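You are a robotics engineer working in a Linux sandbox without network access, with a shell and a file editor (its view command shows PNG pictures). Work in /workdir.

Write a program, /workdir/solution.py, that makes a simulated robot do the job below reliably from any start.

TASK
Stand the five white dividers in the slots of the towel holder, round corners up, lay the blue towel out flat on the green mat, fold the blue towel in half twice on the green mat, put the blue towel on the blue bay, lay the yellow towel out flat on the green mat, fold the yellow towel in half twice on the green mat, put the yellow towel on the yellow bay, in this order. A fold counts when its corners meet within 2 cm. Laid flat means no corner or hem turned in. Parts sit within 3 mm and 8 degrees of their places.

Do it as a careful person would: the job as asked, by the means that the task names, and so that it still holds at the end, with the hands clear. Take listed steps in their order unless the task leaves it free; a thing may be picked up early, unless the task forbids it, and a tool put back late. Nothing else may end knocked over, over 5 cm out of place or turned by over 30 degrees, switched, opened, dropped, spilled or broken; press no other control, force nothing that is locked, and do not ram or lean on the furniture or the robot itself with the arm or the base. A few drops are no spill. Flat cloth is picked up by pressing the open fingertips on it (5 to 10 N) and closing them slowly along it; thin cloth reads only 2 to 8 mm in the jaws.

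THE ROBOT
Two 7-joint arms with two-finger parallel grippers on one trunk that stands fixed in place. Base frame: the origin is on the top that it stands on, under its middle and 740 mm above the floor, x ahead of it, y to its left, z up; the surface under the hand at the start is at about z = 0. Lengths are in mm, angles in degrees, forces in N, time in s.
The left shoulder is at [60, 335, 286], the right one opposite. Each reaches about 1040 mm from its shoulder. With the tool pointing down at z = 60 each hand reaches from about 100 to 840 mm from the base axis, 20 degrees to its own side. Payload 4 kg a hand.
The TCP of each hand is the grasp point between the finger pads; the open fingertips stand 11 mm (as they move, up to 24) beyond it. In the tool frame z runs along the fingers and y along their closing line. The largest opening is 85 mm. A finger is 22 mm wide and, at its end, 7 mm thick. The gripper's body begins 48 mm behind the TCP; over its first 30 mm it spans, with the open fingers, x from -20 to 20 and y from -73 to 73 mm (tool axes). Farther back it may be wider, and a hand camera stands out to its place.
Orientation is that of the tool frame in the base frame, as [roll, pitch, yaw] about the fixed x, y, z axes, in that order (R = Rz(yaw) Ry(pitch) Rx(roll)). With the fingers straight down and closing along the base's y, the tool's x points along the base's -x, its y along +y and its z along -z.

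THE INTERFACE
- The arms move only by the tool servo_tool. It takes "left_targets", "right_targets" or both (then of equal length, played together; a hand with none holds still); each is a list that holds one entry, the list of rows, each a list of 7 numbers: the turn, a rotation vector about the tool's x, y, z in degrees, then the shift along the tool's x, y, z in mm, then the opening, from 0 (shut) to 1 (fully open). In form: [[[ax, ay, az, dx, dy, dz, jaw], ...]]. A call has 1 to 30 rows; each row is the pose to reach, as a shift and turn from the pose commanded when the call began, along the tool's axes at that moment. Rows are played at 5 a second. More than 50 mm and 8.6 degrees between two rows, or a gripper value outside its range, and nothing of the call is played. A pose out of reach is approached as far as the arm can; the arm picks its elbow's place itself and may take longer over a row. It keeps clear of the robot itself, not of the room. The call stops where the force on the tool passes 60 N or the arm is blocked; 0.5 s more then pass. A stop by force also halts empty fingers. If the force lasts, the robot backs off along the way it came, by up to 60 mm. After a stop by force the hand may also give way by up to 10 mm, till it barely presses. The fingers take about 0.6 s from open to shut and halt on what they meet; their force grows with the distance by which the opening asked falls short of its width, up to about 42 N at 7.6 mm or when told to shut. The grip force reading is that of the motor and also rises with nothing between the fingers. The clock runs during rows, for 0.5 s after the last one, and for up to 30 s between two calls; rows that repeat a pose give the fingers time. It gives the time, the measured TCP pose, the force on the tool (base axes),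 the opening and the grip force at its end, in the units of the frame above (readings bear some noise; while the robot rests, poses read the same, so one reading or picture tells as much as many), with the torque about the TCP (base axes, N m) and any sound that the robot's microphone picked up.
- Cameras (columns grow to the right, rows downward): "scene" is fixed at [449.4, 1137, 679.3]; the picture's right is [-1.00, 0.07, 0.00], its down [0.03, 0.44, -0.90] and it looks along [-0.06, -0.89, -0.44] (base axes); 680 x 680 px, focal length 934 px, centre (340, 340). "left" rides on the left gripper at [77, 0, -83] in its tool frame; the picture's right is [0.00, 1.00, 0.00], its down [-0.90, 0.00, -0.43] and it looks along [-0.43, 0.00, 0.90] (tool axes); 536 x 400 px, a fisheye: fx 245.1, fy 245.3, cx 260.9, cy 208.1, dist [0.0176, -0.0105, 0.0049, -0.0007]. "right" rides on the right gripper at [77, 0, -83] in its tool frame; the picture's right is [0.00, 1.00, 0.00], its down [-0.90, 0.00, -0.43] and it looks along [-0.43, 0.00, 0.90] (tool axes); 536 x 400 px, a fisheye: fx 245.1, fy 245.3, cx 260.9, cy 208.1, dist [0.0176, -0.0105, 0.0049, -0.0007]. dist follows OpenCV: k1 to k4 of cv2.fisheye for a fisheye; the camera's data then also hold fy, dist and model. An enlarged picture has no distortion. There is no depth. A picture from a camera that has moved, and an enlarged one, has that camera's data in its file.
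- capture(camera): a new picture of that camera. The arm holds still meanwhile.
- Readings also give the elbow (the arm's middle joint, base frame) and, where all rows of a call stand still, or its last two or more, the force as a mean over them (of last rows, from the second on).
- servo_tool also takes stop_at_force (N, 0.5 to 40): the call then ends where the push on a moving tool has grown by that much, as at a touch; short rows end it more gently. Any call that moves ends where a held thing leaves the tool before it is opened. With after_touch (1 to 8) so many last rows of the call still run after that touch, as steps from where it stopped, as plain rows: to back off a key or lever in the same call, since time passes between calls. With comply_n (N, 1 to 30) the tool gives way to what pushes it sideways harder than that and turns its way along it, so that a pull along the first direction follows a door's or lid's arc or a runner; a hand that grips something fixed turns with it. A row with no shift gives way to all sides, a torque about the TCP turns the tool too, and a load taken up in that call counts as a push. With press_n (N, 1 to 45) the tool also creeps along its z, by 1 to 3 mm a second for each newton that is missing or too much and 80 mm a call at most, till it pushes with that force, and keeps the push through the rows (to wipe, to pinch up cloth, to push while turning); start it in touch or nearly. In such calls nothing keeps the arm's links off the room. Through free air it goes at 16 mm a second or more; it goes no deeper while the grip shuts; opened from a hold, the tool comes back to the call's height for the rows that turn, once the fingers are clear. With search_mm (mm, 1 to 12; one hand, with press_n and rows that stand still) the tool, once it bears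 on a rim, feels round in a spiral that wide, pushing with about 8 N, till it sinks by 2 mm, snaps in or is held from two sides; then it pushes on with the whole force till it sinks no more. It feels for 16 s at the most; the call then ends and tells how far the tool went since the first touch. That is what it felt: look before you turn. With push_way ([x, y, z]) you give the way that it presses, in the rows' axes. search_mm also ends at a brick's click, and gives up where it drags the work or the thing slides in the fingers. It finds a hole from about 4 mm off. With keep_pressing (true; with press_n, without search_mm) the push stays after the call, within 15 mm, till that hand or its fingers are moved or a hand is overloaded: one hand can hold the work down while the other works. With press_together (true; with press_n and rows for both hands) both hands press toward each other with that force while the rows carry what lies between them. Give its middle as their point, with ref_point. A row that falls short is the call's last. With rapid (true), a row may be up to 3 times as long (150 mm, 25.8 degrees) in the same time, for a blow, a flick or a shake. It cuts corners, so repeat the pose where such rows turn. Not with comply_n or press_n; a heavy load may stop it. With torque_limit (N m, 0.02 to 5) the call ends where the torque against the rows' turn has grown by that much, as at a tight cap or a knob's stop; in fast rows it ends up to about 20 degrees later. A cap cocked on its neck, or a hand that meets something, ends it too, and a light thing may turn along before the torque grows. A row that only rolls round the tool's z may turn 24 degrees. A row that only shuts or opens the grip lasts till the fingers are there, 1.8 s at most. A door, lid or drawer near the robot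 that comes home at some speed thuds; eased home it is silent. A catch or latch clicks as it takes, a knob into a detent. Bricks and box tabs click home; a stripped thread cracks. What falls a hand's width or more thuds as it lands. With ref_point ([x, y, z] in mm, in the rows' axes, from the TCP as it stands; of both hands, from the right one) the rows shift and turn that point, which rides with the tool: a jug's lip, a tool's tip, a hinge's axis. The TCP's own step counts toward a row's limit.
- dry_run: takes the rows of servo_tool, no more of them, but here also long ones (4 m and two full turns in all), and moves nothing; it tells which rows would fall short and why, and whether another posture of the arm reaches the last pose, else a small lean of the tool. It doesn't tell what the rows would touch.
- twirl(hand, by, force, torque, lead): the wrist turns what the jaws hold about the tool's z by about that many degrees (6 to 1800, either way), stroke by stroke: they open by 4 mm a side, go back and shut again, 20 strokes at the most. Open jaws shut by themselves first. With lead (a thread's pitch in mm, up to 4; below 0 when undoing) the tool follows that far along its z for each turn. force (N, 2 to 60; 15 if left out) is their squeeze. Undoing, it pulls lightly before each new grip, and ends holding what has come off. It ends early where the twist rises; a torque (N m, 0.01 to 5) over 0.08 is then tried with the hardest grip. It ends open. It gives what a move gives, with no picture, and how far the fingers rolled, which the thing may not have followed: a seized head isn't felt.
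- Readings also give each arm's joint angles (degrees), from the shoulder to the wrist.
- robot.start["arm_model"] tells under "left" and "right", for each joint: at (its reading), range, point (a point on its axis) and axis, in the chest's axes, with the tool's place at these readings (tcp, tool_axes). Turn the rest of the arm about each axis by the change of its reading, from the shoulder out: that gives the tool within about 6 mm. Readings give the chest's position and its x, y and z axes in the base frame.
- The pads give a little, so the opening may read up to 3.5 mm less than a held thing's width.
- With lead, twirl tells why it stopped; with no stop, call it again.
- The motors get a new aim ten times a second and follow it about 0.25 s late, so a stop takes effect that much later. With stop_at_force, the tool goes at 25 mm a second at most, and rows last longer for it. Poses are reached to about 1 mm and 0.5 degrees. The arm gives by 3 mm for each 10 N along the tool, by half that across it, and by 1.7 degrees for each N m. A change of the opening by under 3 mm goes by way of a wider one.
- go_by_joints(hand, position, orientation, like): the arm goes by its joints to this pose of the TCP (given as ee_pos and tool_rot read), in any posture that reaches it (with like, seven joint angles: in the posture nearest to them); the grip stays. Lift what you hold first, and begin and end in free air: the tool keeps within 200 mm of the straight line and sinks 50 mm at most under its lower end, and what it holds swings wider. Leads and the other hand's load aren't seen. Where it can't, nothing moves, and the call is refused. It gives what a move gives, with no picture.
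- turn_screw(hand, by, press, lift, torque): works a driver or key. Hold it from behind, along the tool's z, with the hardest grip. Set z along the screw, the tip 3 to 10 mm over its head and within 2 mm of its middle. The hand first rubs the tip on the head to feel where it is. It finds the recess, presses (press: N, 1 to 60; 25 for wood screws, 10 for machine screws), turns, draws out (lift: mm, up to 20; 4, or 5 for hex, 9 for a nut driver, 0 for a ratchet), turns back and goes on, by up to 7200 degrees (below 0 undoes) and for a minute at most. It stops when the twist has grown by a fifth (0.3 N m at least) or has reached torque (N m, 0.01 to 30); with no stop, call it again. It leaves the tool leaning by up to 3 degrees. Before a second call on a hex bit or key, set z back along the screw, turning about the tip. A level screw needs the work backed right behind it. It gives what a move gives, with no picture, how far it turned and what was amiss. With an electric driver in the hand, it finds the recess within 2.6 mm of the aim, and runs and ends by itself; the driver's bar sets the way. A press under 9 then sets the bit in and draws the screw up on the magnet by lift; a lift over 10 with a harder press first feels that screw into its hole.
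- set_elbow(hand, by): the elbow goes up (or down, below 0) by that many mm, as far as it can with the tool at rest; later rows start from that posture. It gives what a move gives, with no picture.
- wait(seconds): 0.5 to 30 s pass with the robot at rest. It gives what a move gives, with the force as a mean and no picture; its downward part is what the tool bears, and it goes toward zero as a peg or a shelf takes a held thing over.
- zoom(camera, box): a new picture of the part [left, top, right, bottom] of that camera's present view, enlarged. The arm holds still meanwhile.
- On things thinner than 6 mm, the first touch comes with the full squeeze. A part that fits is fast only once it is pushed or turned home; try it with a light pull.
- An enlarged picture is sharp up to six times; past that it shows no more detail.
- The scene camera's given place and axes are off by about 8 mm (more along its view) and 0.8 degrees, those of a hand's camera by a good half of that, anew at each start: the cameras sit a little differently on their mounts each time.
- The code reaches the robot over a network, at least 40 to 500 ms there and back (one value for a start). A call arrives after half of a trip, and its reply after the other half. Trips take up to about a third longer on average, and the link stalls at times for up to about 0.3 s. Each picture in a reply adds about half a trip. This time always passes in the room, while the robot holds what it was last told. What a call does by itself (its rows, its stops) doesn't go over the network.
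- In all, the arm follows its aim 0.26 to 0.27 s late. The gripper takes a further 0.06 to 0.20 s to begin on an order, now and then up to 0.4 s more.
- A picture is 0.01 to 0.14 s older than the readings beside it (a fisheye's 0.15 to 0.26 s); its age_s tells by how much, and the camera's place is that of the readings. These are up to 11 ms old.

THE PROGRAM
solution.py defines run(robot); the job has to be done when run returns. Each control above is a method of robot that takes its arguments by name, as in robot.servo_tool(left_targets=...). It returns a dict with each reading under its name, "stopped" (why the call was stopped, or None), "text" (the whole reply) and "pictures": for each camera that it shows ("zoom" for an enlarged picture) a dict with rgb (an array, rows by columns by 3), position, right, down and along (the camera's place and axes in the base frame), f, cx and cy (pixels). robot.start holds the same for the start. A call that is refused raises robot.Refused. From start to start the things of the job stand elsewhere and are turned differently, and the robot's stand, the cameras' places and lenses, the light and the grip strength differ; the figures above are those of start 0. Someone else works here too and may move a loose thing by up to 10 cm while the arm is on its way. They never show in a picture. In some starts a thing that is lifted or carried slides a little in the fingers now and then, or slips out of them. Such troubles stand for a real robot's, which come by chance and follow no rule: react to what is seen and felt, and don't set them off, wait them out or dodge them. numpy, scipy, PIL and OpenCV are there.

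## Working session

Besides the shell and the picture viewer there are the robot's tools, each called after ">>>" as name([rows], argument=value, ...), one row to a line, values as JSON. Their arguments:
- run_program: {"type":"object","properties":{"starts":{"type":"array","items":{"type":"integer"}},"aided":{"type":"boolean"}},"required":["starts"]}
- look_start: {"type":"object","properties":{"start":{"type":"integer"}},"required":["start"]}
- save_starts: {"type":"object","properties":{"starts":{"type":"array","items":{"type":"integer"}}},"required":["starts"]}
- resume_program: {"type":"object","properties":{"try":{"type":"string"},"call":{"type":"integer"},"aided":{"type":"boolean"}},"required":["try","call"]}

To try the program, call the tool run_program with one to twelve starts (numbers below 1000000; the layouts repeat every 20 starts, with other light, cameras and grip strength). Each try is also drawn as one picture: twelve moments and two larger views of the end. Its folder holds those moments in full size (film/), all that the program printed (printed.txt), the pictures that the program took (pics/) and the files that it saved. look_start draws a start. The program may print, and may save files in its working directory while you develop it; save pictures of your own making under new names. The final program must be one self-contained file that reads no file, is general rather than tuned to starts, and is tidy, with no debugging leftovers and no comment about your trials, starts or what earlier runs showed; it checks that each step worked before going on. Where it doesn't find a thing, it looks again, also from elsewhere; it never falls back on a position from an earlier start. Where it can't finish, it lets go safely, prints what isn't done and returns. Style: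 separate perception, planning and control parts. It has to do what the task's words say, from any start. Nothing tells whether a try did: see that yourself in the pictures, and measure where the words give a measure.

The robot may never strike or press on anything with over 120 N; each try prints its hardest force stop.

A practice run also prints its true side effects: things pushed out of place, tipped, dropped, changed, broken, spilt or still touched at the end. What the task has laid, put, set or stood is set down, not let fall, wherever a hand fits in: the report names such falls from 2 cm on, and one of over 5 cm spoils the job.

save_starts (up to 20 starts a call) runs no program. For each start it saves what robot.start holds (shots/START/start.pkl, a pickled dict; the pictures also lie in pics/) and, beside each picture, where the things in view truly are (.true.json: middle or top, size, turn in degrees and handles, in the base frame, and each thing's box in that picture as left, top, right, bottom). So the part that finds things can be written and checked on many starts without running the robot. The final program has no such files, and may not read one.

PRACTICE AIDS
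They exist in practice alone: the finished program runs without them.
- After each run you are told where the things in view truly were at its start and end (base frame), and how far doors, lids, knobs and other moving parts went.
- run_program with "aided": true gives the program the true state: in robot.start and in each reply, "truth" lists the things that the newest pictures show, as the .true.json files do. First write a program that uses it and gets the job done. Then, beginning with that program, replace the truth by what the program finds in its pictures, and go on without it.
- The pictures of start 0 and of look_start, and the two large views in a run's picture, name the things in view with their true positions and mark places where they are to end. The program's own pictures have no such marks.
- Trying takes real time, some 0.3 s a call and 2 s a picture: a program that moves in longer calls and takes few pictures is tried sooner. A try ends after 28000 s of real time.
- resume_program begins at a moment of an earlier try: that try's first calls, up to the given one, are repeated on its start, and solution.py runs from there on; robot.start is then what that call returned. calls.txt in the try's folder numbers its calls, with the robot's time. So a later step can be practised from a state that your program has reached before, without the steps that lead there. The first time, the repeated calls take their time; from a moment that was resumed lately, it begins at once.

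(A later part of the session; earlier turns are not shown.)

```bash
cd /workdir && wc -l src/*.py dev/*.py && cat src/a_head.py src/b_perception.py
```

```text
  131 src/a_head.py
  338 src/b_perception.py
  138 src/c_planning.py
  104 src/d_control.py
  336 src/e_job.py
  110 dev/base.py
   11 dev/build.py
   42 dev/cal_test.py
   46 dev/cal_test2.py
   26 dev/cal_test3.py
   24 dev/cal_test4.py
   43 dev/harness.py
   29 dev/ptest.py
   28 dev/sheet.py
 1406 total
"""Stand five dividers in the towel holder, then spread, fold and put away two towels.

Parts: geometry, perception (pictures to places), planning (places to hand paths), control (paths
to the robot) and the job that ties them together. Lengths are in mm, angles in degrees, forces in N.
"""
from dataclasses import dataclass

import cv2
import numpy as np
from scipy import ndimage
from scipy.optimize import least_squares
from scipy.spatial.transform import Rotation

# The robot.
HANDS = ("left", "right")
SIDE = {"left": 1, "right": -1}
SHOULDER = {hand: np.array([60.0, 335.0 * side, 286.0]) for hand, side in SIDE.items()}
TOOL_DOWN = np.diag([-1.0, 1.0, -1.0])
WRIST_TO_TCP = 310.0
WRIST_NEAREST = 250.0
OPEN = 85.0
FINGER_THICKNESS = 7.0
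TRAVEL_Z = 190.0

# The sizes of the things.
DIVIDER_LENGTH, DIVIDER_HEIGHT, DIVIDER_RADIUS = 160.0, 75.0, 16.0
STAND_FLOOR, STAND_PITCH = 6.0, 42.0
HOLDER_FLOOR, HOLDER_RAIL = 12.0, 26.0
TOWEL_SIDE, LAYER = 278.0, 6.0

# The holder in its own frame: x runs from its open front to its back, y from yellow to blue.
BAYS = {"blue": (0.0, 98.0), "yellow": (0.0, -98.0)}
BAY_PAINT = np.array([164.0, 150.0])
BOARD_MIDDLE, BOARD_SIZE = np.array([10.0, 0.0]), np.array([208.0, 412.0])
SLOTS = ((7.0, -196.0, 0.0), (103.0, -98.0, 90.0), (7.0, 0.0, 0.0),
         (103.0, 98.0, 90.0), (7.0, 196.0, 0.0))


class Setback(Exception):
    """A step did not work out; the caller may try again."""


# ---------------------------------------------------------------------------------------------
# Geometry
# ---------------------------------------------------------------------------------------------

def length(vector):
    return np.linalg.norm(vector, axis=-1)


def unit(vector):
    return vector / (length(vector)[..., None] + 1e-9)


def way(angle):
    return np.array([np.cos(np.radians(angle)), np.sin(np.radians(angle))])


def heading(vector):
    return np.degrees(np.arctan2(vector[1], vector[0]))


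def nearest_angle(angle, to, period=360.0):
    return to + (angle - to + period / 2) % period - period / 2


def box_distance(points, size):
    """Signed distance of points from the rim of a box about the origin, negative inside."""
    return (np.abs(points) - np.asarray(size) / 2).max(axis=-1)


@dataclass
class Frame:
    """A place on the table and the heading of its x axis."""
    origin: np.ndarray
    angle: float = 0.0

    @property
    def axes(self):
        return np.array([way(self.angle), way(self.angle + 90)])

    def world(self, points):
        return self.origin + np.asarray(points, float) @ self.axes

    def local(self, points):
        return (np.asarray(points, float) - self.origin) @ self.axes.T

    def child(self, x, y, angle=0.0):
        return Frame(self.world([x, y]), self.angle + angle)


# A hand's pose is an array that can be interpolated: the TCP, the yaw about the vertical (not
# wrapped, as the wrist has end stops), the lean of the fingers as a level vector, the opening.
XY, XYZ, Z, YAW, LEAN, JAW = slice(0, 2), slice(0, 3), 2, 3, slice(4, 6), 6


def pose(xy, z, yaw, jaw, lean=(0.0, 0.0)):
    return np.array([*xy, z, yaw, *lean, jaw], float)


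def altered(q, shift=(0.0, 0.0), rise=0.0, jaw=None):
    return pose(q[XY] + shift, q[Z] + rise, q[YAW], q[JAW] if jaw is None else jaw, q[LEAN])


def swing(lean):
    return Rotation.from_rotvec([lean[1], -lean[0], 0.0], degrees=True).as_matrix()


def tool_axes(q):
    return swing(q[LEAN]) @ Rotation.from_euler("z", q[YAW], degrees=True).as_matrix() @ TOOL_DOWN


def pose_from_axes(tcp, axes, yaw_near, jaw):
    fingers = axes[:, 2]
    lean = np.degrees(np.arctan2(length(fingers[:2]), -fingers[2])) * way(heading(fingers))
    yaw = heading((swing(lean).T @ axes @ TOOL_DOWN)[:, 0])
    return pose(tcp[:2], tcp[2], nearest_angle(yaw, yaw_near), jaw, lean)


def pose_with(tool_point, xy, z, yaw, jaw, lean=(0.0, 0.0)):
    """The pose that brings a point given in the tool's frame to a place."""
    q = pose(xy, z, yaw, jaw, lean)
    q[XYZ] -= tool_axes(q) @ tool_point
    return q


def tip_reach(jaw):
    """How far the fingertips stand beyond the TCP; they swing on links of 57 mm."""
    return np.sqrt(57.0 ** 2 - (jaw / 2 - 6.0) ** 2) - 32.8


# ---------------------------------------------------------------------------------------------
# Perception
# ---------------------------------------------------------------------------------------------

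@dataclass
class Mount:
    """A hand camera's place and axes (right, down, along as columns) in its tool's frame."""
    place: np.ndarray
    axes: np.ndarray

    def corrected(self, error):
        turn = Rotation.from_rotvec(error[3:6], degrees=True).as_matrix()
        return Mount(self.place + error[:3], self.axes @ turn)


@dataclass
class Plan:
    """A picture redrawn to scale on a level plane; rows run along the frame's y."""
    rgb: np.ndarray
    seen: np.ndarray
    frame: Frame
    xs: np.ndarray
    ys: np.ndarray

    def world(self, pixels):
        step = self.xs[1] - self.xs[0]
        return self.frame.world(np.asarray(pixels) * step + [self.xs[0], self.ys[0]])

    def places(self):
        return self.frame.world(np.dstack(np.meshgrid(self.xs, self.ys)))


class View:
    """An undistorted picture of a hand camera, placed by the pose of its tool."""

    def __init__(self, picture, hand_pose, mount):
        self.rgb = without_cast(picture["rgb"].astype(np.float32))
        self.focal = picture["f"]
        self.centre = np.array([picture["cx"], picture["cy"]])
        self.pose = hand_pose
        self.eye, self.axes = self.camera(mount)
        self.seen = self._beside_gripper()

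    def camera(self, mount):
        tool = tool_axes(self.pose)
        return self.pose[XYZ] + tool @ mount.place, tool @ mount.axes

    def pixels(self, points):
        local = (points - self.eye) @ self.axes
        return self.centre + self.focal * local[..., :2] / np.maximum(local[..., 2:], 1.0)

    def on_level(self, pixels, z, mount=None):
        eye, axes = self.camera(mount) if mount else (self.eye, self.axes)
        rays = np.c_[(pixels - self.centre) / self.focal, np.ones(len(pixels))] @ axes.T
        return eye[:2] + rays[:, :2] * ((z - eye[2]) / rays[:, 2:])

    def plan(self, frame, half, z, step=1.0):
        xs, ys = (np.arange(-reach, reach + step / 2, step) for reach in half)
        places = frame.world(np.dstack(np.meshgrid(xs, ys)))
        where = self.pixels(np.dstack([places, np.full(places.shape[:2], z)])).astype(np.float32)
        seen = cv2.remap(self.seen, where, None, cv2.INTER_NEAREST) > 0
        return Plan(cv2.remap(self.rgb, where, None, cv2.INTER_LINEAR), seen, frame, xs, ys)

    def _beside_gripper(self):
        pad, tip = self.pose[JAW] / 2, tip_reach(self.pose[JAW])
        finger = [(14, pad - 3, tip + 4), (14, pad + 12, tip + 4),
                  (16, pad - 3, tip - 42), (16, pad + 20, tip - 42)]
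        links = [(21, pad - 2, tip - 40), (21, pad + 24, tip - 40), (23, 74, -90), (23, 0, -90)]
        palm = [(22, 0, -58), (22, 40, -58), (42, 0, -110), (42, 42, -110)]
        seen = np.zeros(self.rgb.shape[:2], np.uint8)
        seen[2:-2, 2:-2] = 1
        for part in (finger, links, palm):
            for side in (1, -1):
                points = np.array([(x * s, y * side, z) for x, y, z in part for s in (1, -1)])
                pixels = self.pixels(self.pose[XYZ] + points @ tool_axes(self.pose).T)
                cv2.fillConvexPoly(seen, cv2.convexHull(np.round(pixels).astype(np.int32)), 0)
        return seen


def chroma(rgb):
    """Red and blue against green, as logarithms, which shade leaves as they are."""
    logs = np.log(rgb + 2.0)
    return logs[..., 0] - logs[..., 1], logs[..., 2] - logs[..., 1]


def without_cast(rgb):
    """The picture with its colours scaled so that the table is grey."""
    small = cv2.resize(rgb, (96, 96), interpolation=cv2.INTER_AREA)
    red, blue = chroma(small)
    grey = (np.hypot(red - 0.06, blue + 0.06) < 0.17) & (small[..., 1] > 70)
    if grey.mean() < 0.03:
        return rgb
    return rgb * np.exp([-np.median(red[grey]), 0, -np.median(blue[grey])]).astype(np.float32)


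def has_colour(rgb, colour):
    red, blue = chroma(rgb)
    tests = {"green": (red < -0.2) & (blue < 0.0),
             "blue": (blue > 0.13) & (red < -0.12),
             "yellow": (blue < -0.55) & (red > -0.2) & (red < 0.02 - 0.35 * blue),
             "wood": (red > 0.07) & (blue < -0.12) & (blue > -0.5),
             "grey": np.hypot(red, blue) < 0.13}
    return tests[colour] & (rgb.max(axis=-1) > 20)


def colour_mask(picture, colour):
    return has_colour(cv2.GaussianBlur(picture.rgb, (0, 0), 1.0), colour) & (picture.seen > 0)


def outlines(mask, least_area):
    """The outer contours of a mask's patches in pixels, the largest first."""
    found = cv2.findContours(mask.astype(np.uint8), cv2.RETR_EXTERNAL, cv2.CHAIN_APPROX_NONE)[0]
    found = sorted(found, key=cv2.contourArea, reverse=True)
    return [c[:, 0].astype(np.float32) for c in found if cv2.contourArea(c) >= least_area]


def morphed(mask, operation, size):
    disc = cv2.getStructuringElement(cv2.MORPH_ELLIPSE, (size, size))
    return cv2.morphologyEx(mask.astype(np.uint8), operation, disc) > 0


def bounding_box(points, angle_near=0.0):
    """The frame and the size of the smallest rectangle round the points."""
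    middle, _, angle = cv2.minAreaRect(points.astype(np.float32))
    frame = Frame(np.array(middle), nearest_angle(angle, angle_near, 90.0))
    return frame, np.ptp(frame.local(points), axis=0)


def colour_border(view, inside, outside):
    """Where one colour meets another in a view, to a fraction of a pixel."""
    found = [np.zeros((0, 2))]
    steps = np.linspace(-4.0, 4.0, 17)
    for contour in outlines(colour_mask(view, inside), 500):
        along = unit(np.roll(contour, -4, axis=0) - np.roll(contour, 4, axis=0))
        outward = np.c_[-along[:, 1], along[:, 0]]
        where = (contour[:, None] + outward[:, None] * steps[:, None]).astype(np.float32)
        profile = cv2.remap(view.rgb, where, None, cv2.INTER_LINEAR)
        first, last = profile[:, :2].mean(axis=1), profile[:, -2:].mean(axis=1)
        change = first - last
        share = np.einsum("nkc,nc->nk", profile - last[:, None], change)
        share /= length(change)[:, None] ** 2 + 1e-6
        offset = (share[:, 1:] + share[:, :-1]).mean(axis=1) * 4.0 - 4.0
        clean = has_colour(first, inside) & has_colour(last, outside)
        clean &= cv2.remap(view.seen, where, None, cv2.INTER_NEAREST).all(axis=1)
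        found.append((contour + outward * offset[:, None])[clean][::3])
    return np.vstack(found)


def overview(view, z):
    return view.plan(Frame(view.eye[:2]), (460, 460), z, step=2.0)


def find_mat(views):
    """The mat's rough frame and size from the green in these views."""
    points = []
    for view in views:
        plan = overview(view, 0.0)
        points += [plan.world(c) for c in outlines(colour_mask(plan, "green"), 2500)[:1]]
    return bounding_box(np.vstack(points)) if points else None


def calibrate(views, mount, mat, size):
    """Fit a camera's mount together with the mat's frame and size to the mat's edges."""
    borders = [colour_border(view, "green", "grey") for view in views]
    if sum(len(border) > 60 for border in borders) < 3:
        raise Setback("too little of the mat's edge is in view")

    def misfit(x):
        frame, trial = Frame(x[6:8], x[8]), mount.corrected(x)
        edge = [box_distance(frame.local(view.on_level(border, 0.0, trial)), x[9:])
                for view, border in zip(views, borders)]
        return np.concatenate(edge + [x[:3] / 20, x[3:6] / 3])

    x = np.r_[np.zeros(6), mat.origin, mat.angle, size]
    for scale in (8.0, 2.0, 0.5):
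        fit = least_squares(misfit, x, loss="cauchy", f_scale=scale)
        x = fit.x
    if np.median(np.abs(fit.fun)) > 0.8:
        raise Setback("the views of the mat do not agree")
    return mount.corrected(x), Frame(x[6:8], x[8]), x[9:]


def find_holder(view):
    """The holder's frame, from a blue and a yellow patch that lie side by side in wood."""
    plan = overview(view, HOLDER_FLOOR)
    middles = {colour: [bounding_box(plan.world(c))[0].origin
                        for c in outlines(colour_mask(plan, colour), 2000)] for colour in BAYS}
    for blue in middles["blue"]:
        for yellow in middles["yellow"]:
            if abs(length(blue - yellow) - 2 * BAYS["blue"][1]) < 40:
                holder = fit_holder(view, Frame((blue + yellow) / 2, heading(blue - yellow) - 90))
                if holder:
                    return holder
    return None


def fit_holder(view, guess):
    """The holder's frame fitted to the edges of its painted bays, or None if they do not fit."""
    edges = {colour: view.on_level(colour_border(view, colour, "wood"), HOLDER_FLOOR)
             for colour in BAYS}
    if sum(map(len, edges.values())) < 80:
        return None

    def in_bays(x):
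        return np.vstack([Frame(x[:2], x[2]).local(edges[c]) - BAYS[c] for c in BAYS])

    x = np.r_[guess.origin, guess.angle]
    for scale in (10.0, 2.0, 0.5):
        fit = least_squares(lambda x: box_distance(in_bays(x), BAY_PAINT), x,
                            loss="cauchy", f_scale=scale)
        x = fit.x
    fitting = np.abs(fit.fun) < 1.5
    on_sides = (np.abs(in_bays(x)) - BAY_PAINT / 2).argmax(axis=1)[fitting]
    if fitting.mean() < 0.6 or np.bincount(on_sides, minlength=2).min() < 20:
        return None
    return Frame(x[:2], x[2])


def find_stand(view):
    """The frame of the black divider stand, with x along its slots and away from the robot."""
    plan = overview(view, 2 * STAND_FLOOR)
    smooth = cv2.GaussianBlur(plan.rgb, (0, 0), 1.0)
    bright = smooth.max(axis=2)
    table = np.percentile(bright[colour_mask(plan, "grey")], 70)
    dark = (bright < 0.55 * table) & (np.hypot(*chroma(smooth)) < 0.25) & plan.seen
    dark = morphed(morphed(dark, cv2.MORPH_OPEN, 3), cv2.MORPH_CLOSE, 21)
    for contour in outlines(dark, 4000):
        frame, size = bounding_box(plan.world(contour))
        if size.min() > 120 and size.max() < 235:
            within = box_distance(frame.local(plan.places()), size) < -15
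            slope_y, slope_x = np.gradient(bright)
            across = np.degrees(np.angle(((slope_x + 1j * slope_y)[within] ** 2).sum())) / 2
            return Frame(frame.origin, nearest_angle(across + 90, 0.0, 180.0))
    return None


def find_top_edge(view, guess, z):
    """The frame of an upright divider near a guess, seen edge-on from above its +x end."""
    step = 0.25
    plan = view.plan(guess, (115, 28), z, step)
    white = plan.rgb[..., 2]
    stations, middles = [], []
    for x in np.arange(-15.0, 60.0, 10.0):
        profile = white[:, np.abs(plan.xs - x) < 5].mean(axis=1)
        core = ndimage.uniform_filter1d(profile, 17)
        flank = ndimage.uniform_filter1d(profile, 7)
        ridge = (core - np.maximum(np.roll(flank, 19), np.roll(flank, -19))) / (core.max() + 1)
        best = np.where(np.abs(plan.ys) < STAND_PITCH / 2, ridge, 0.0).argmax()
        if ridge[best] > 0.08:
            slope = ndimage.gaussian_filter1d(profile, 1.5, order=1)[best - 20:best + 21]
            stations.append(x)
            middles.append(plan.ys[best] + ((slope.argmax() + slope.argmin()) / 2 - 20) * step)
    if len(stations) < 6:
        return None
    line = np.polyfit(stations, middles, 1)
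    if np.abs(np.polyval(line, stations) - middles).max() > 1.0:
        return None
    rows = (np.polyval(line, plan.xs) - plan.ys[0]) / step
    along = ndimage.map_coordinates(ndimage.uniform_filter(white, (11, 1)),
                                    [rows, np.arange(len(rows))], order=1, mode="nearest")
    fall = -ndimage.gaussian_filter1d(along, 2.0, order=1)
    fall[(plan.xs < 55) | ~plan.seen[len(plan.ys) // 2]] = 0.0
    edge = guess.child(0.0, line[1], np.degrees(np.arctan(line[0])))
    first = np.flatnonzero(fall >= 0.6 * fall.max())[0]
    end = edge.world([plan.xs[first + fall[first:first + 8].argmax()], 0.0])
    end = view.on_level(view.pixels(np.array([[*end, z]])), z - DIVIDER_RADIUS)[0]
    return edge.child(edge.local(end)[0] - DIVIDER_LENGTH / 2, 0.0)


@dataclass
class Corner:
    """A point of a towel's outline; the less its doubt, the more it looks like a true corner."""
    tip: np.ndarray
    inward: float
    doubt: float


class Cloth:
    """A towel's outline on the table: points 1 mm apart, counter-clockwise."""

    def __init__(self, plan, contour):
        points = plan.world(contour)
        hidden = morphed(~plan.seen, cv2.MORPH_DILATE, 9)
        hidden[[0, -1]] = hidden[:, [0, -1]] = True
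        hidden = hidden[contour[:, 1].astype(int), contour[:, 0].astype(int)]
        self.area = cv2.contourArea(points.astype(np.float32), oriented=True)
        if self.area < 0:
            points, hidden, self.area = points[::-1], hidden[::-1], -self.area
        points = ndimage.gaussian_filter1d(points, 1.2, axis=0, mode="wrap")
        run = np.r_[0.0, np.cumsum(length(np.diff(points, axis=0)))]
        even = np.arange(0.0, run[-1])
        self.points = np.c_[np.interp(even, run, points[:, 0]), np.interp(even, run, points[:, 1])]
        self.hidden = np.interp(even, run, hidden) > 0
        moments = cv2.moments(self.points.astype(np.float32))
        self.middle = np.array([moments["m10"], moments["m01"]]) / moments["m00"]

    def corners(self):
        """The outline's sharp outward points, the most corner-like first."""
        ahead = unit(np.roll(self.points, -12, axis=0) - self.points)
        behind = unit(self.points - np.roll(self.points, 12, axis=0))
        turn = np.degrees(np.angle((ahead @ [1, 1j]) / (behind @ [1, 1j] + 1e-9)))
        peaks = (turn == ndimage.maximum_filter1d(turn, 31, mode="wrap")) & (turn > 35)
        peaks &= ~ndimage.maximum_filter1d(self.hidden, 61, mode="wrap")
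        return sorted(map(self._corner, np.flatnonzero(peaks)), key=lambda c: c.doubt)

    def _corner(self, index):
        tip = self.points[index]
        sides, bends, gaps = [], [], []
        for sense in (1, -1):
            side = self.points.take(index + sense * np.arange(4, 42), axis=0, mode="wrap")
            direction = np.linalg.svd(side - side.mean(axis=0))[2][0]
            direction *= np.sign(direction @ (side[-1] - side[0]))
            normal = np.array([-direction[1], direction[0]])
            sides.append(heading(direction))
            bends.append(np.std(side @ normal))
            gaps.append(abs((tip - side.mean(axis=0)) @ normal))
        angle = (sides[1] - sides[0]) % 360
        doubt = abs(angle - 85) / 15 + max(bends) + max(gaps) / 3
        return Corner(tip, sides[0] + angle / 2, doubt)

    def quad(self, angle):
        """The outline's four outermost points: near right, far right, far left, near left."""
        frame, _ = bounding_box(self.points, angle)
        local = frame.local(self.points)
        return self.points[[(local @ d).argmax() for d in ((-1, -1), (1, -1), (1, 1), (-1, 1))]]


def find_cloth(view, colour, z, holder=None):
    """The largest patch of a towel's colour in a view, leaving out the holder if one is given."""
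    reach = min(400.0, view.eye[2])
    plan = view.plan(Frame(view.eye[:2]), (reach, reach), z)
    mask = colour_mask(plan, colour)
    if holder:
        mask &= box_distance(holder.local(plan.places()) - BOARD_MIDDLE, BOARD_SIZE) > 0
    found = outlines(morphed(mask, cv2.MORPH_OPEN, 3), 2500)
    return Cloth(plan, found[0]) if found else None
```

```bash
cd /workdir && cat src/c_planning.py src/d_control.py
```

```text
# ---------------------------------------------------------------------------------------------
# Planning
# ---------------------------------------------------------------------------------------------

DIVIDER_HELD = 72.0      # from the TCP down to the lower edge of a freshly gripped divider
DIVIDER_JAW = 26.0       # fits between the dividers in their stand
CORNER_DEPTH, END_DEPTH, SPINE_DEPTH = 32.0, 38.0, 30.0
CORNER_LEAN, END_LEAN, SPINE_LEAN = 0.0, 10.0, 25.0
LAY_LEAN = 35.0
END_SHORT = 9.0
END_BIAS = 0.42
SPINE_JAW = 66.0
SPINE_PUSH = 10.0
PAT = 2.5
ARC = 0.38
BAY_TOUCH, BAY_END, BAY_Z = 55.0, -38.0, 30.0
FOLD_SHORT = 0.0


def yaw_for(hand, xy, yaw, wanted, period=180.0):
    """Among the yaws that repeat with this period, the nearest to `wanted` that the wrist allows."""
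    middle = heading(xy - SHOULDER[hand][:2]) + 180.0 * SIDE[hand]
    options = nearest_angle(yaw, middle, period) + period * np.array([-1, 0, 1])
    return min(options, key=lambda y: (abs(y - middle) > 168.0, abs(y - wanted)))


def within_reach(hand, q):
    """Lean the hand about its fingertips where the wrist would come too near its shoulder."""
    tip = np.array([0.0, 0.0, tip_reach(q[JAW])])
    place = q[XYZ] + tool_axes(q) @ tip
    toward = unit(SHOULDER[hand][:2] - q[XY])
    for _ in range(6):
        wrist = q[XYZ] - WRIST_TO_TCP * tool_axes(q)[:, 2]
        lack = WRIST_NEAREST - length(wrist - SHOULDER[hand])
        if lack < 0.5:
            break
        lean = q[LEAN] + toward * np.degrees(lack / WRIST_TO_TCP)
        q = pose_with(tip, place[:2], place[2], q[YAW], q[JAW], lean)
    return q


def rows_through(start, waypoints, step):
    """Rows that lead the hands together through waypoints, each a dict of hand to pose."""
    rows, here = [], dict(start)
    for waypoint in waypoints:
        there = {**here, **waypoint}
        count = 1
        for hand in there:
            change = there[hand] - here[hand]
            turn = np.hypot(change[YAW], length(change[LEAN]))
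            turn += 0.4 * min(abs(change[YAW]), length(change[LEAN]))
            count = max(count, length(change[XYZ]) / step, turn / 7.6, abs(change[JAW]) / 12.0)
        for share in np.linspace(0.0, 1.0, int(np.ceil(count)) + 1)[1:]:
            rows.append({h: here[h] + (there[h] - here[h]) * share for h in there})
        here = there
    return rows


def together(paths):
    """Waypoints from equally long lists of poses, one list for each hand."""
    return [dict(zip(paths, poses)) for poses in zip(*paths.values())]


def rest_pose(hand):
    return pose(SHOULDER[hand][:2] + [350.0, 50.0 * SIDE[hand]], 300.0, 135.0 * SIDE[hand], OPEN)


def overhead_pose(mount, xy, height, yaw, pitch=13.0):
    """The camera straight above a place, pitched so that the open fingers stay out of the way."""
    return pose_with(mount.place, xy, height, yaw, OPEN, pitch * way(yaw + 180))


def calibration_poses(hand, mount, mat):
    """Views of the mat that differ in place, height and yaw."""
    side = SIDE[hand]
    views = ((0, 190, 430, 90, 4), (60, -60, 290, 120, 25), (-40, 20, 440, 180, 10),
             (130, 30, 330, 200, 30), (0, 120, 400, 270, 25), (10, -90, 380, 250, 20))
    return [overhead_pose(mount, mat.origin + [x, y * side], z, yaw * side, pitch)
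            for x, y, z, yaw, pitch in views]


def divider_pose(frame, bottom, jaw, tilt=0.0, shift=0.0):
    """The hand on a divider whose +x bottom corner is at this height, that end tilted down."""
    corner = np.array([DIVIDER_LENGTH / 2, 0.0, DIVIDER_HELD])
    return pose_with(corner, frame.world([DIVIDER_LENGTH / 2 + shift, 0.0]), bottom,
                     frame.angle - 180.0, jaw, -tilt * way(frame.angle))


@dataclass
class Hold:
    """A hand at a point of a towel's edge, its jaws closing along the way into the cloth."""
    edge: np.ndarray
    inward: float
    yaw: float

    def finger_at(self, finger, depth, z, jaw, lean=0.0):
        """The inner (+1) or outer (-1) fingertip this far inside the edge, leaning inward."""
        side = finger * np.sign(way(self.yaw + 90) @ way(self.inward))
        tip = np.array([0.0, side * jaw / 2, tip_reach(jaw)])
        return pose_with(tip, self.edge + depth * way(self.inward), z, self.yaw, jaw,
                         lean * way(self.inward))


def pinch_path(hold, depth, layers, lean, clearance):
    """The inner fingertip rests on the cloth while the outer one closes in from beyond the edge."""
    jaws = np.r_[np.ones(3), np.linspace(1.0, 0.0, 11), np.zeros(2)] * (depth + clearance)
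    return [hold.finger_at(1, depth, max(layers * LAYER, (jaw + FINGER_THICKNESS) * np.sin(np.radians(lean)) + 2), jaw, lean) for jaw in jaws]


def spine_path(hold):
    """The outer finger slides under the round spine; the inner one comes down on all layers."""
    low = 1.0 + FINGER_THICKNESS * np.sin(np.radians(SPINE_LEAN))
    shares = np.r_[np.linspace(0.0, 1.0, 14), np.ones(2)]
    return [hold.finger_at(-1, -8.0 + (SPINE_PUSH + 8.0) * min(1.0, 2.5 * s), low, SPINE_JAW * (1 - s), SPINE_LEAN)
            for s in shares]


def corner_release_path(hold, layers):
    """Open outward, sweep the standing corner over with the inner finger and pat it flat."""
    top, jaw = layers * LAYER, 24.0
    return [hold.finger_at(1, CORNER_DEPTH, top + 7, jaw), hold.finger_at(1, 8.0, top + 6, jaw),
            hold.finger_at(1, 8.0, top - PAT, jaw), hold.finger_at(1, 8.0, top - PAT, jaw),
            hold.finger_at(1, 8.0, top + 15, jaw)]


def arc(start, end, sag=(0.0, 0.0)):
    """The way of an edge that is folded over: low enough not to drag the half that stays."""
    span = length(end[XY] - start[XY])
    shares = (1 - np.cos(np.linspace(0.0, np.pi, 25)[1:])) / 2
    heights = np.abs(np.sin(np.pi * shares)) ** 0.8
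    return [altered(start + (end - start) * share, np.multiply(sag, height), ARC * span * height)
            for share, height in zip(shares, heights)]


def inward_at(quad, index):
    return heading(unit(quad[index - 1] - quad[index]) + unit(quad[(index + 1) % 4] - quad[index]))


# ---------------------------------------------------------------------------------------------
# Control
# ---------------------------------------------------------------------------------------------

class Arms:
    """The two arms with their grippers and cameras."""

    def __init__(self, robot):
        self.robot = robot
        self.reading = robot.start
        self.jaw = {hand: min(OPEN, self.opening(hand)) for hand in HANDS}
        self.lens = {hand: robot.start["pictures"][hand] for hand in HANDS}
        self.mount = {}
        for hand, lens in self.lens.items():
            q = self.pose(hand)
            camera = np.column_stack([lens["right"], lens["down"], lens["along"]])
            self.mount[hand] = Mount(tool_axes(q).T @ (lens["position"] - q[XYZ]),
                                     tool_axes(q).T @ camera)

    def pose(self, hand):
        tcp = np.array(self.reading[f"{hand}_ee_pos"], float)
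        axes = Rotation.from_euler("xyz", self.reading[f"{hand}_tool_rot"], degrees=True)
        wrist = self.reading[f"{hand}_joint angles"][6]
        yaw_near = heading(tcp - SHOULDER[hand]) + SIDE[hand] * (180.0 - wrist)
        return pose_from_axes(tcp, axes.as_matrix(), yaw_near, self.jaw[hand])

    def opening(self, hand):
        return self.reading[f"{hand}_opening"]

    def holds(self, hand):
        return self.jaw[hand] == 0 and self.opening(hand) > 0.9

    def move(self, waypoints, step=45.0, **options):
        """Go through the waypoints; True if a stop asked for with stop_at_force ended the move."""
        origin = {hand: self.pose(hand) for hand in HANDS if any(hand in w for w in waypoints)}
        rows = rows_through(origin, waypoints, step)
        rows = rows_through(origin, [{h: within_reach(h, q) for h, q in row.items()}
                                     for row in rows], 49.0)
        for first in range(0, len(rows), 30):
            batch = rows[first:first + 30]
            targets = {f"{hand}_targets": [[self._row(origin[hand], row[hand]) for row in batch]]
                       for hand in origin}
            self.reading = self.robot.servo_tool(**targets, **options)
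            origin = batch[-1]
            self.jaw.update({hand: q[JAW] for hand, q in origin.items()})
            stopped = self.reading["stopped"]
            if stopped and "stop_at_force" in options and "force" in stopped:
                return True
            if stopped:
                raise Setback(stopped)
        slack = 30.0 if "press_n" in options else 15.0
        for hand, goal in origin.items():
            if length(self.pose(hand)[XYZ] - goal[XYZ]) > slack:
                raise Setback(f"the {hand} hand fell short of its goal")
        return False

    def go(self, hand, *poses, **options):
        return self.move([{hand: q} for q in poses], **options)

    def travel(self, goals, height=TRAVEL_Z, **options):
        """Go to the goals, over whatever stands on the table."""
        paths = {}
        for hand, goal in goals.items():
            here = self.pose(hand)
            paths[hand] = [altered(here, rise=max(0.0, height - here[Z])),
                           altered(goal, rise=max(0.0, height - goal[Z])), goal]
        self.move(together(paths), **options)

    def settle(self, hand, goal):
        """Take out what a long move has left of its error."""
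        for _ in range(2):
            if length(self.pose(hand)[XYZ] - goal[XYZ]) > 0.5:
                self.go(hand, goal, goal)

    def rest(self, *hands):
        away = [h for h in hands if length(self.pose(h)[XYZ] - rest_pose(h)[XYZ]) > 20]
        if away:
            self.travel({hand: rest_pose(hand) for hand in away})

    def look(self, hand, spread=35.0):
        """A view of what lies straight below the hand's camera, about `spread` degrees each way."""
        self.reading = self.robot.wait(seconds=0.5)
        q, lens, mount = self.pose(hand), self.lens[hand], self.mount[hand]
        below = -(tool_axes(q) @ mount.axes)[2]
        middle = [lens["cx"], lens["cy"]] + lens["f"] * np.arccos(below[2]) * unit(below[:2])
        size = np.array(lens["rgb"].shape[1::-1])
        half = min(lens["f"] * np.radians(spread), size.min() / 2)
        middle = np.clip(middle, half, size - half)
        box = [int(round(edge)) for edge in (*(middle - half), *(middle + half))]
        return View(self.robot.zoom(camera=hand, box=box)["pictures"]["zoom"], q, mount)

    def look_from(self, hand, xy, height, yaw=None, spread=35.0):
        yaw = 135.0 * SIDE[hand] if yaw is None else yaw
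        self.travel({hand: overhead_pose(self.mount[hand], xy, height, yaw)}, height=130.0)
        return self.look(hand, spread)

    @staticmethod
    def _row(origin, q):
        back = tool_axes(origin).T
        turn = Rotation.from_matrix(back @ tool_axes(q)).as_rotvec(degrees=True)
        shift = back @ (q[XYZ] - origin[XYZ])
        return [float(v) for v in (*turn, *shift, np.clip(q[JAW] / OPEN, 0.0, 1.0))]
```

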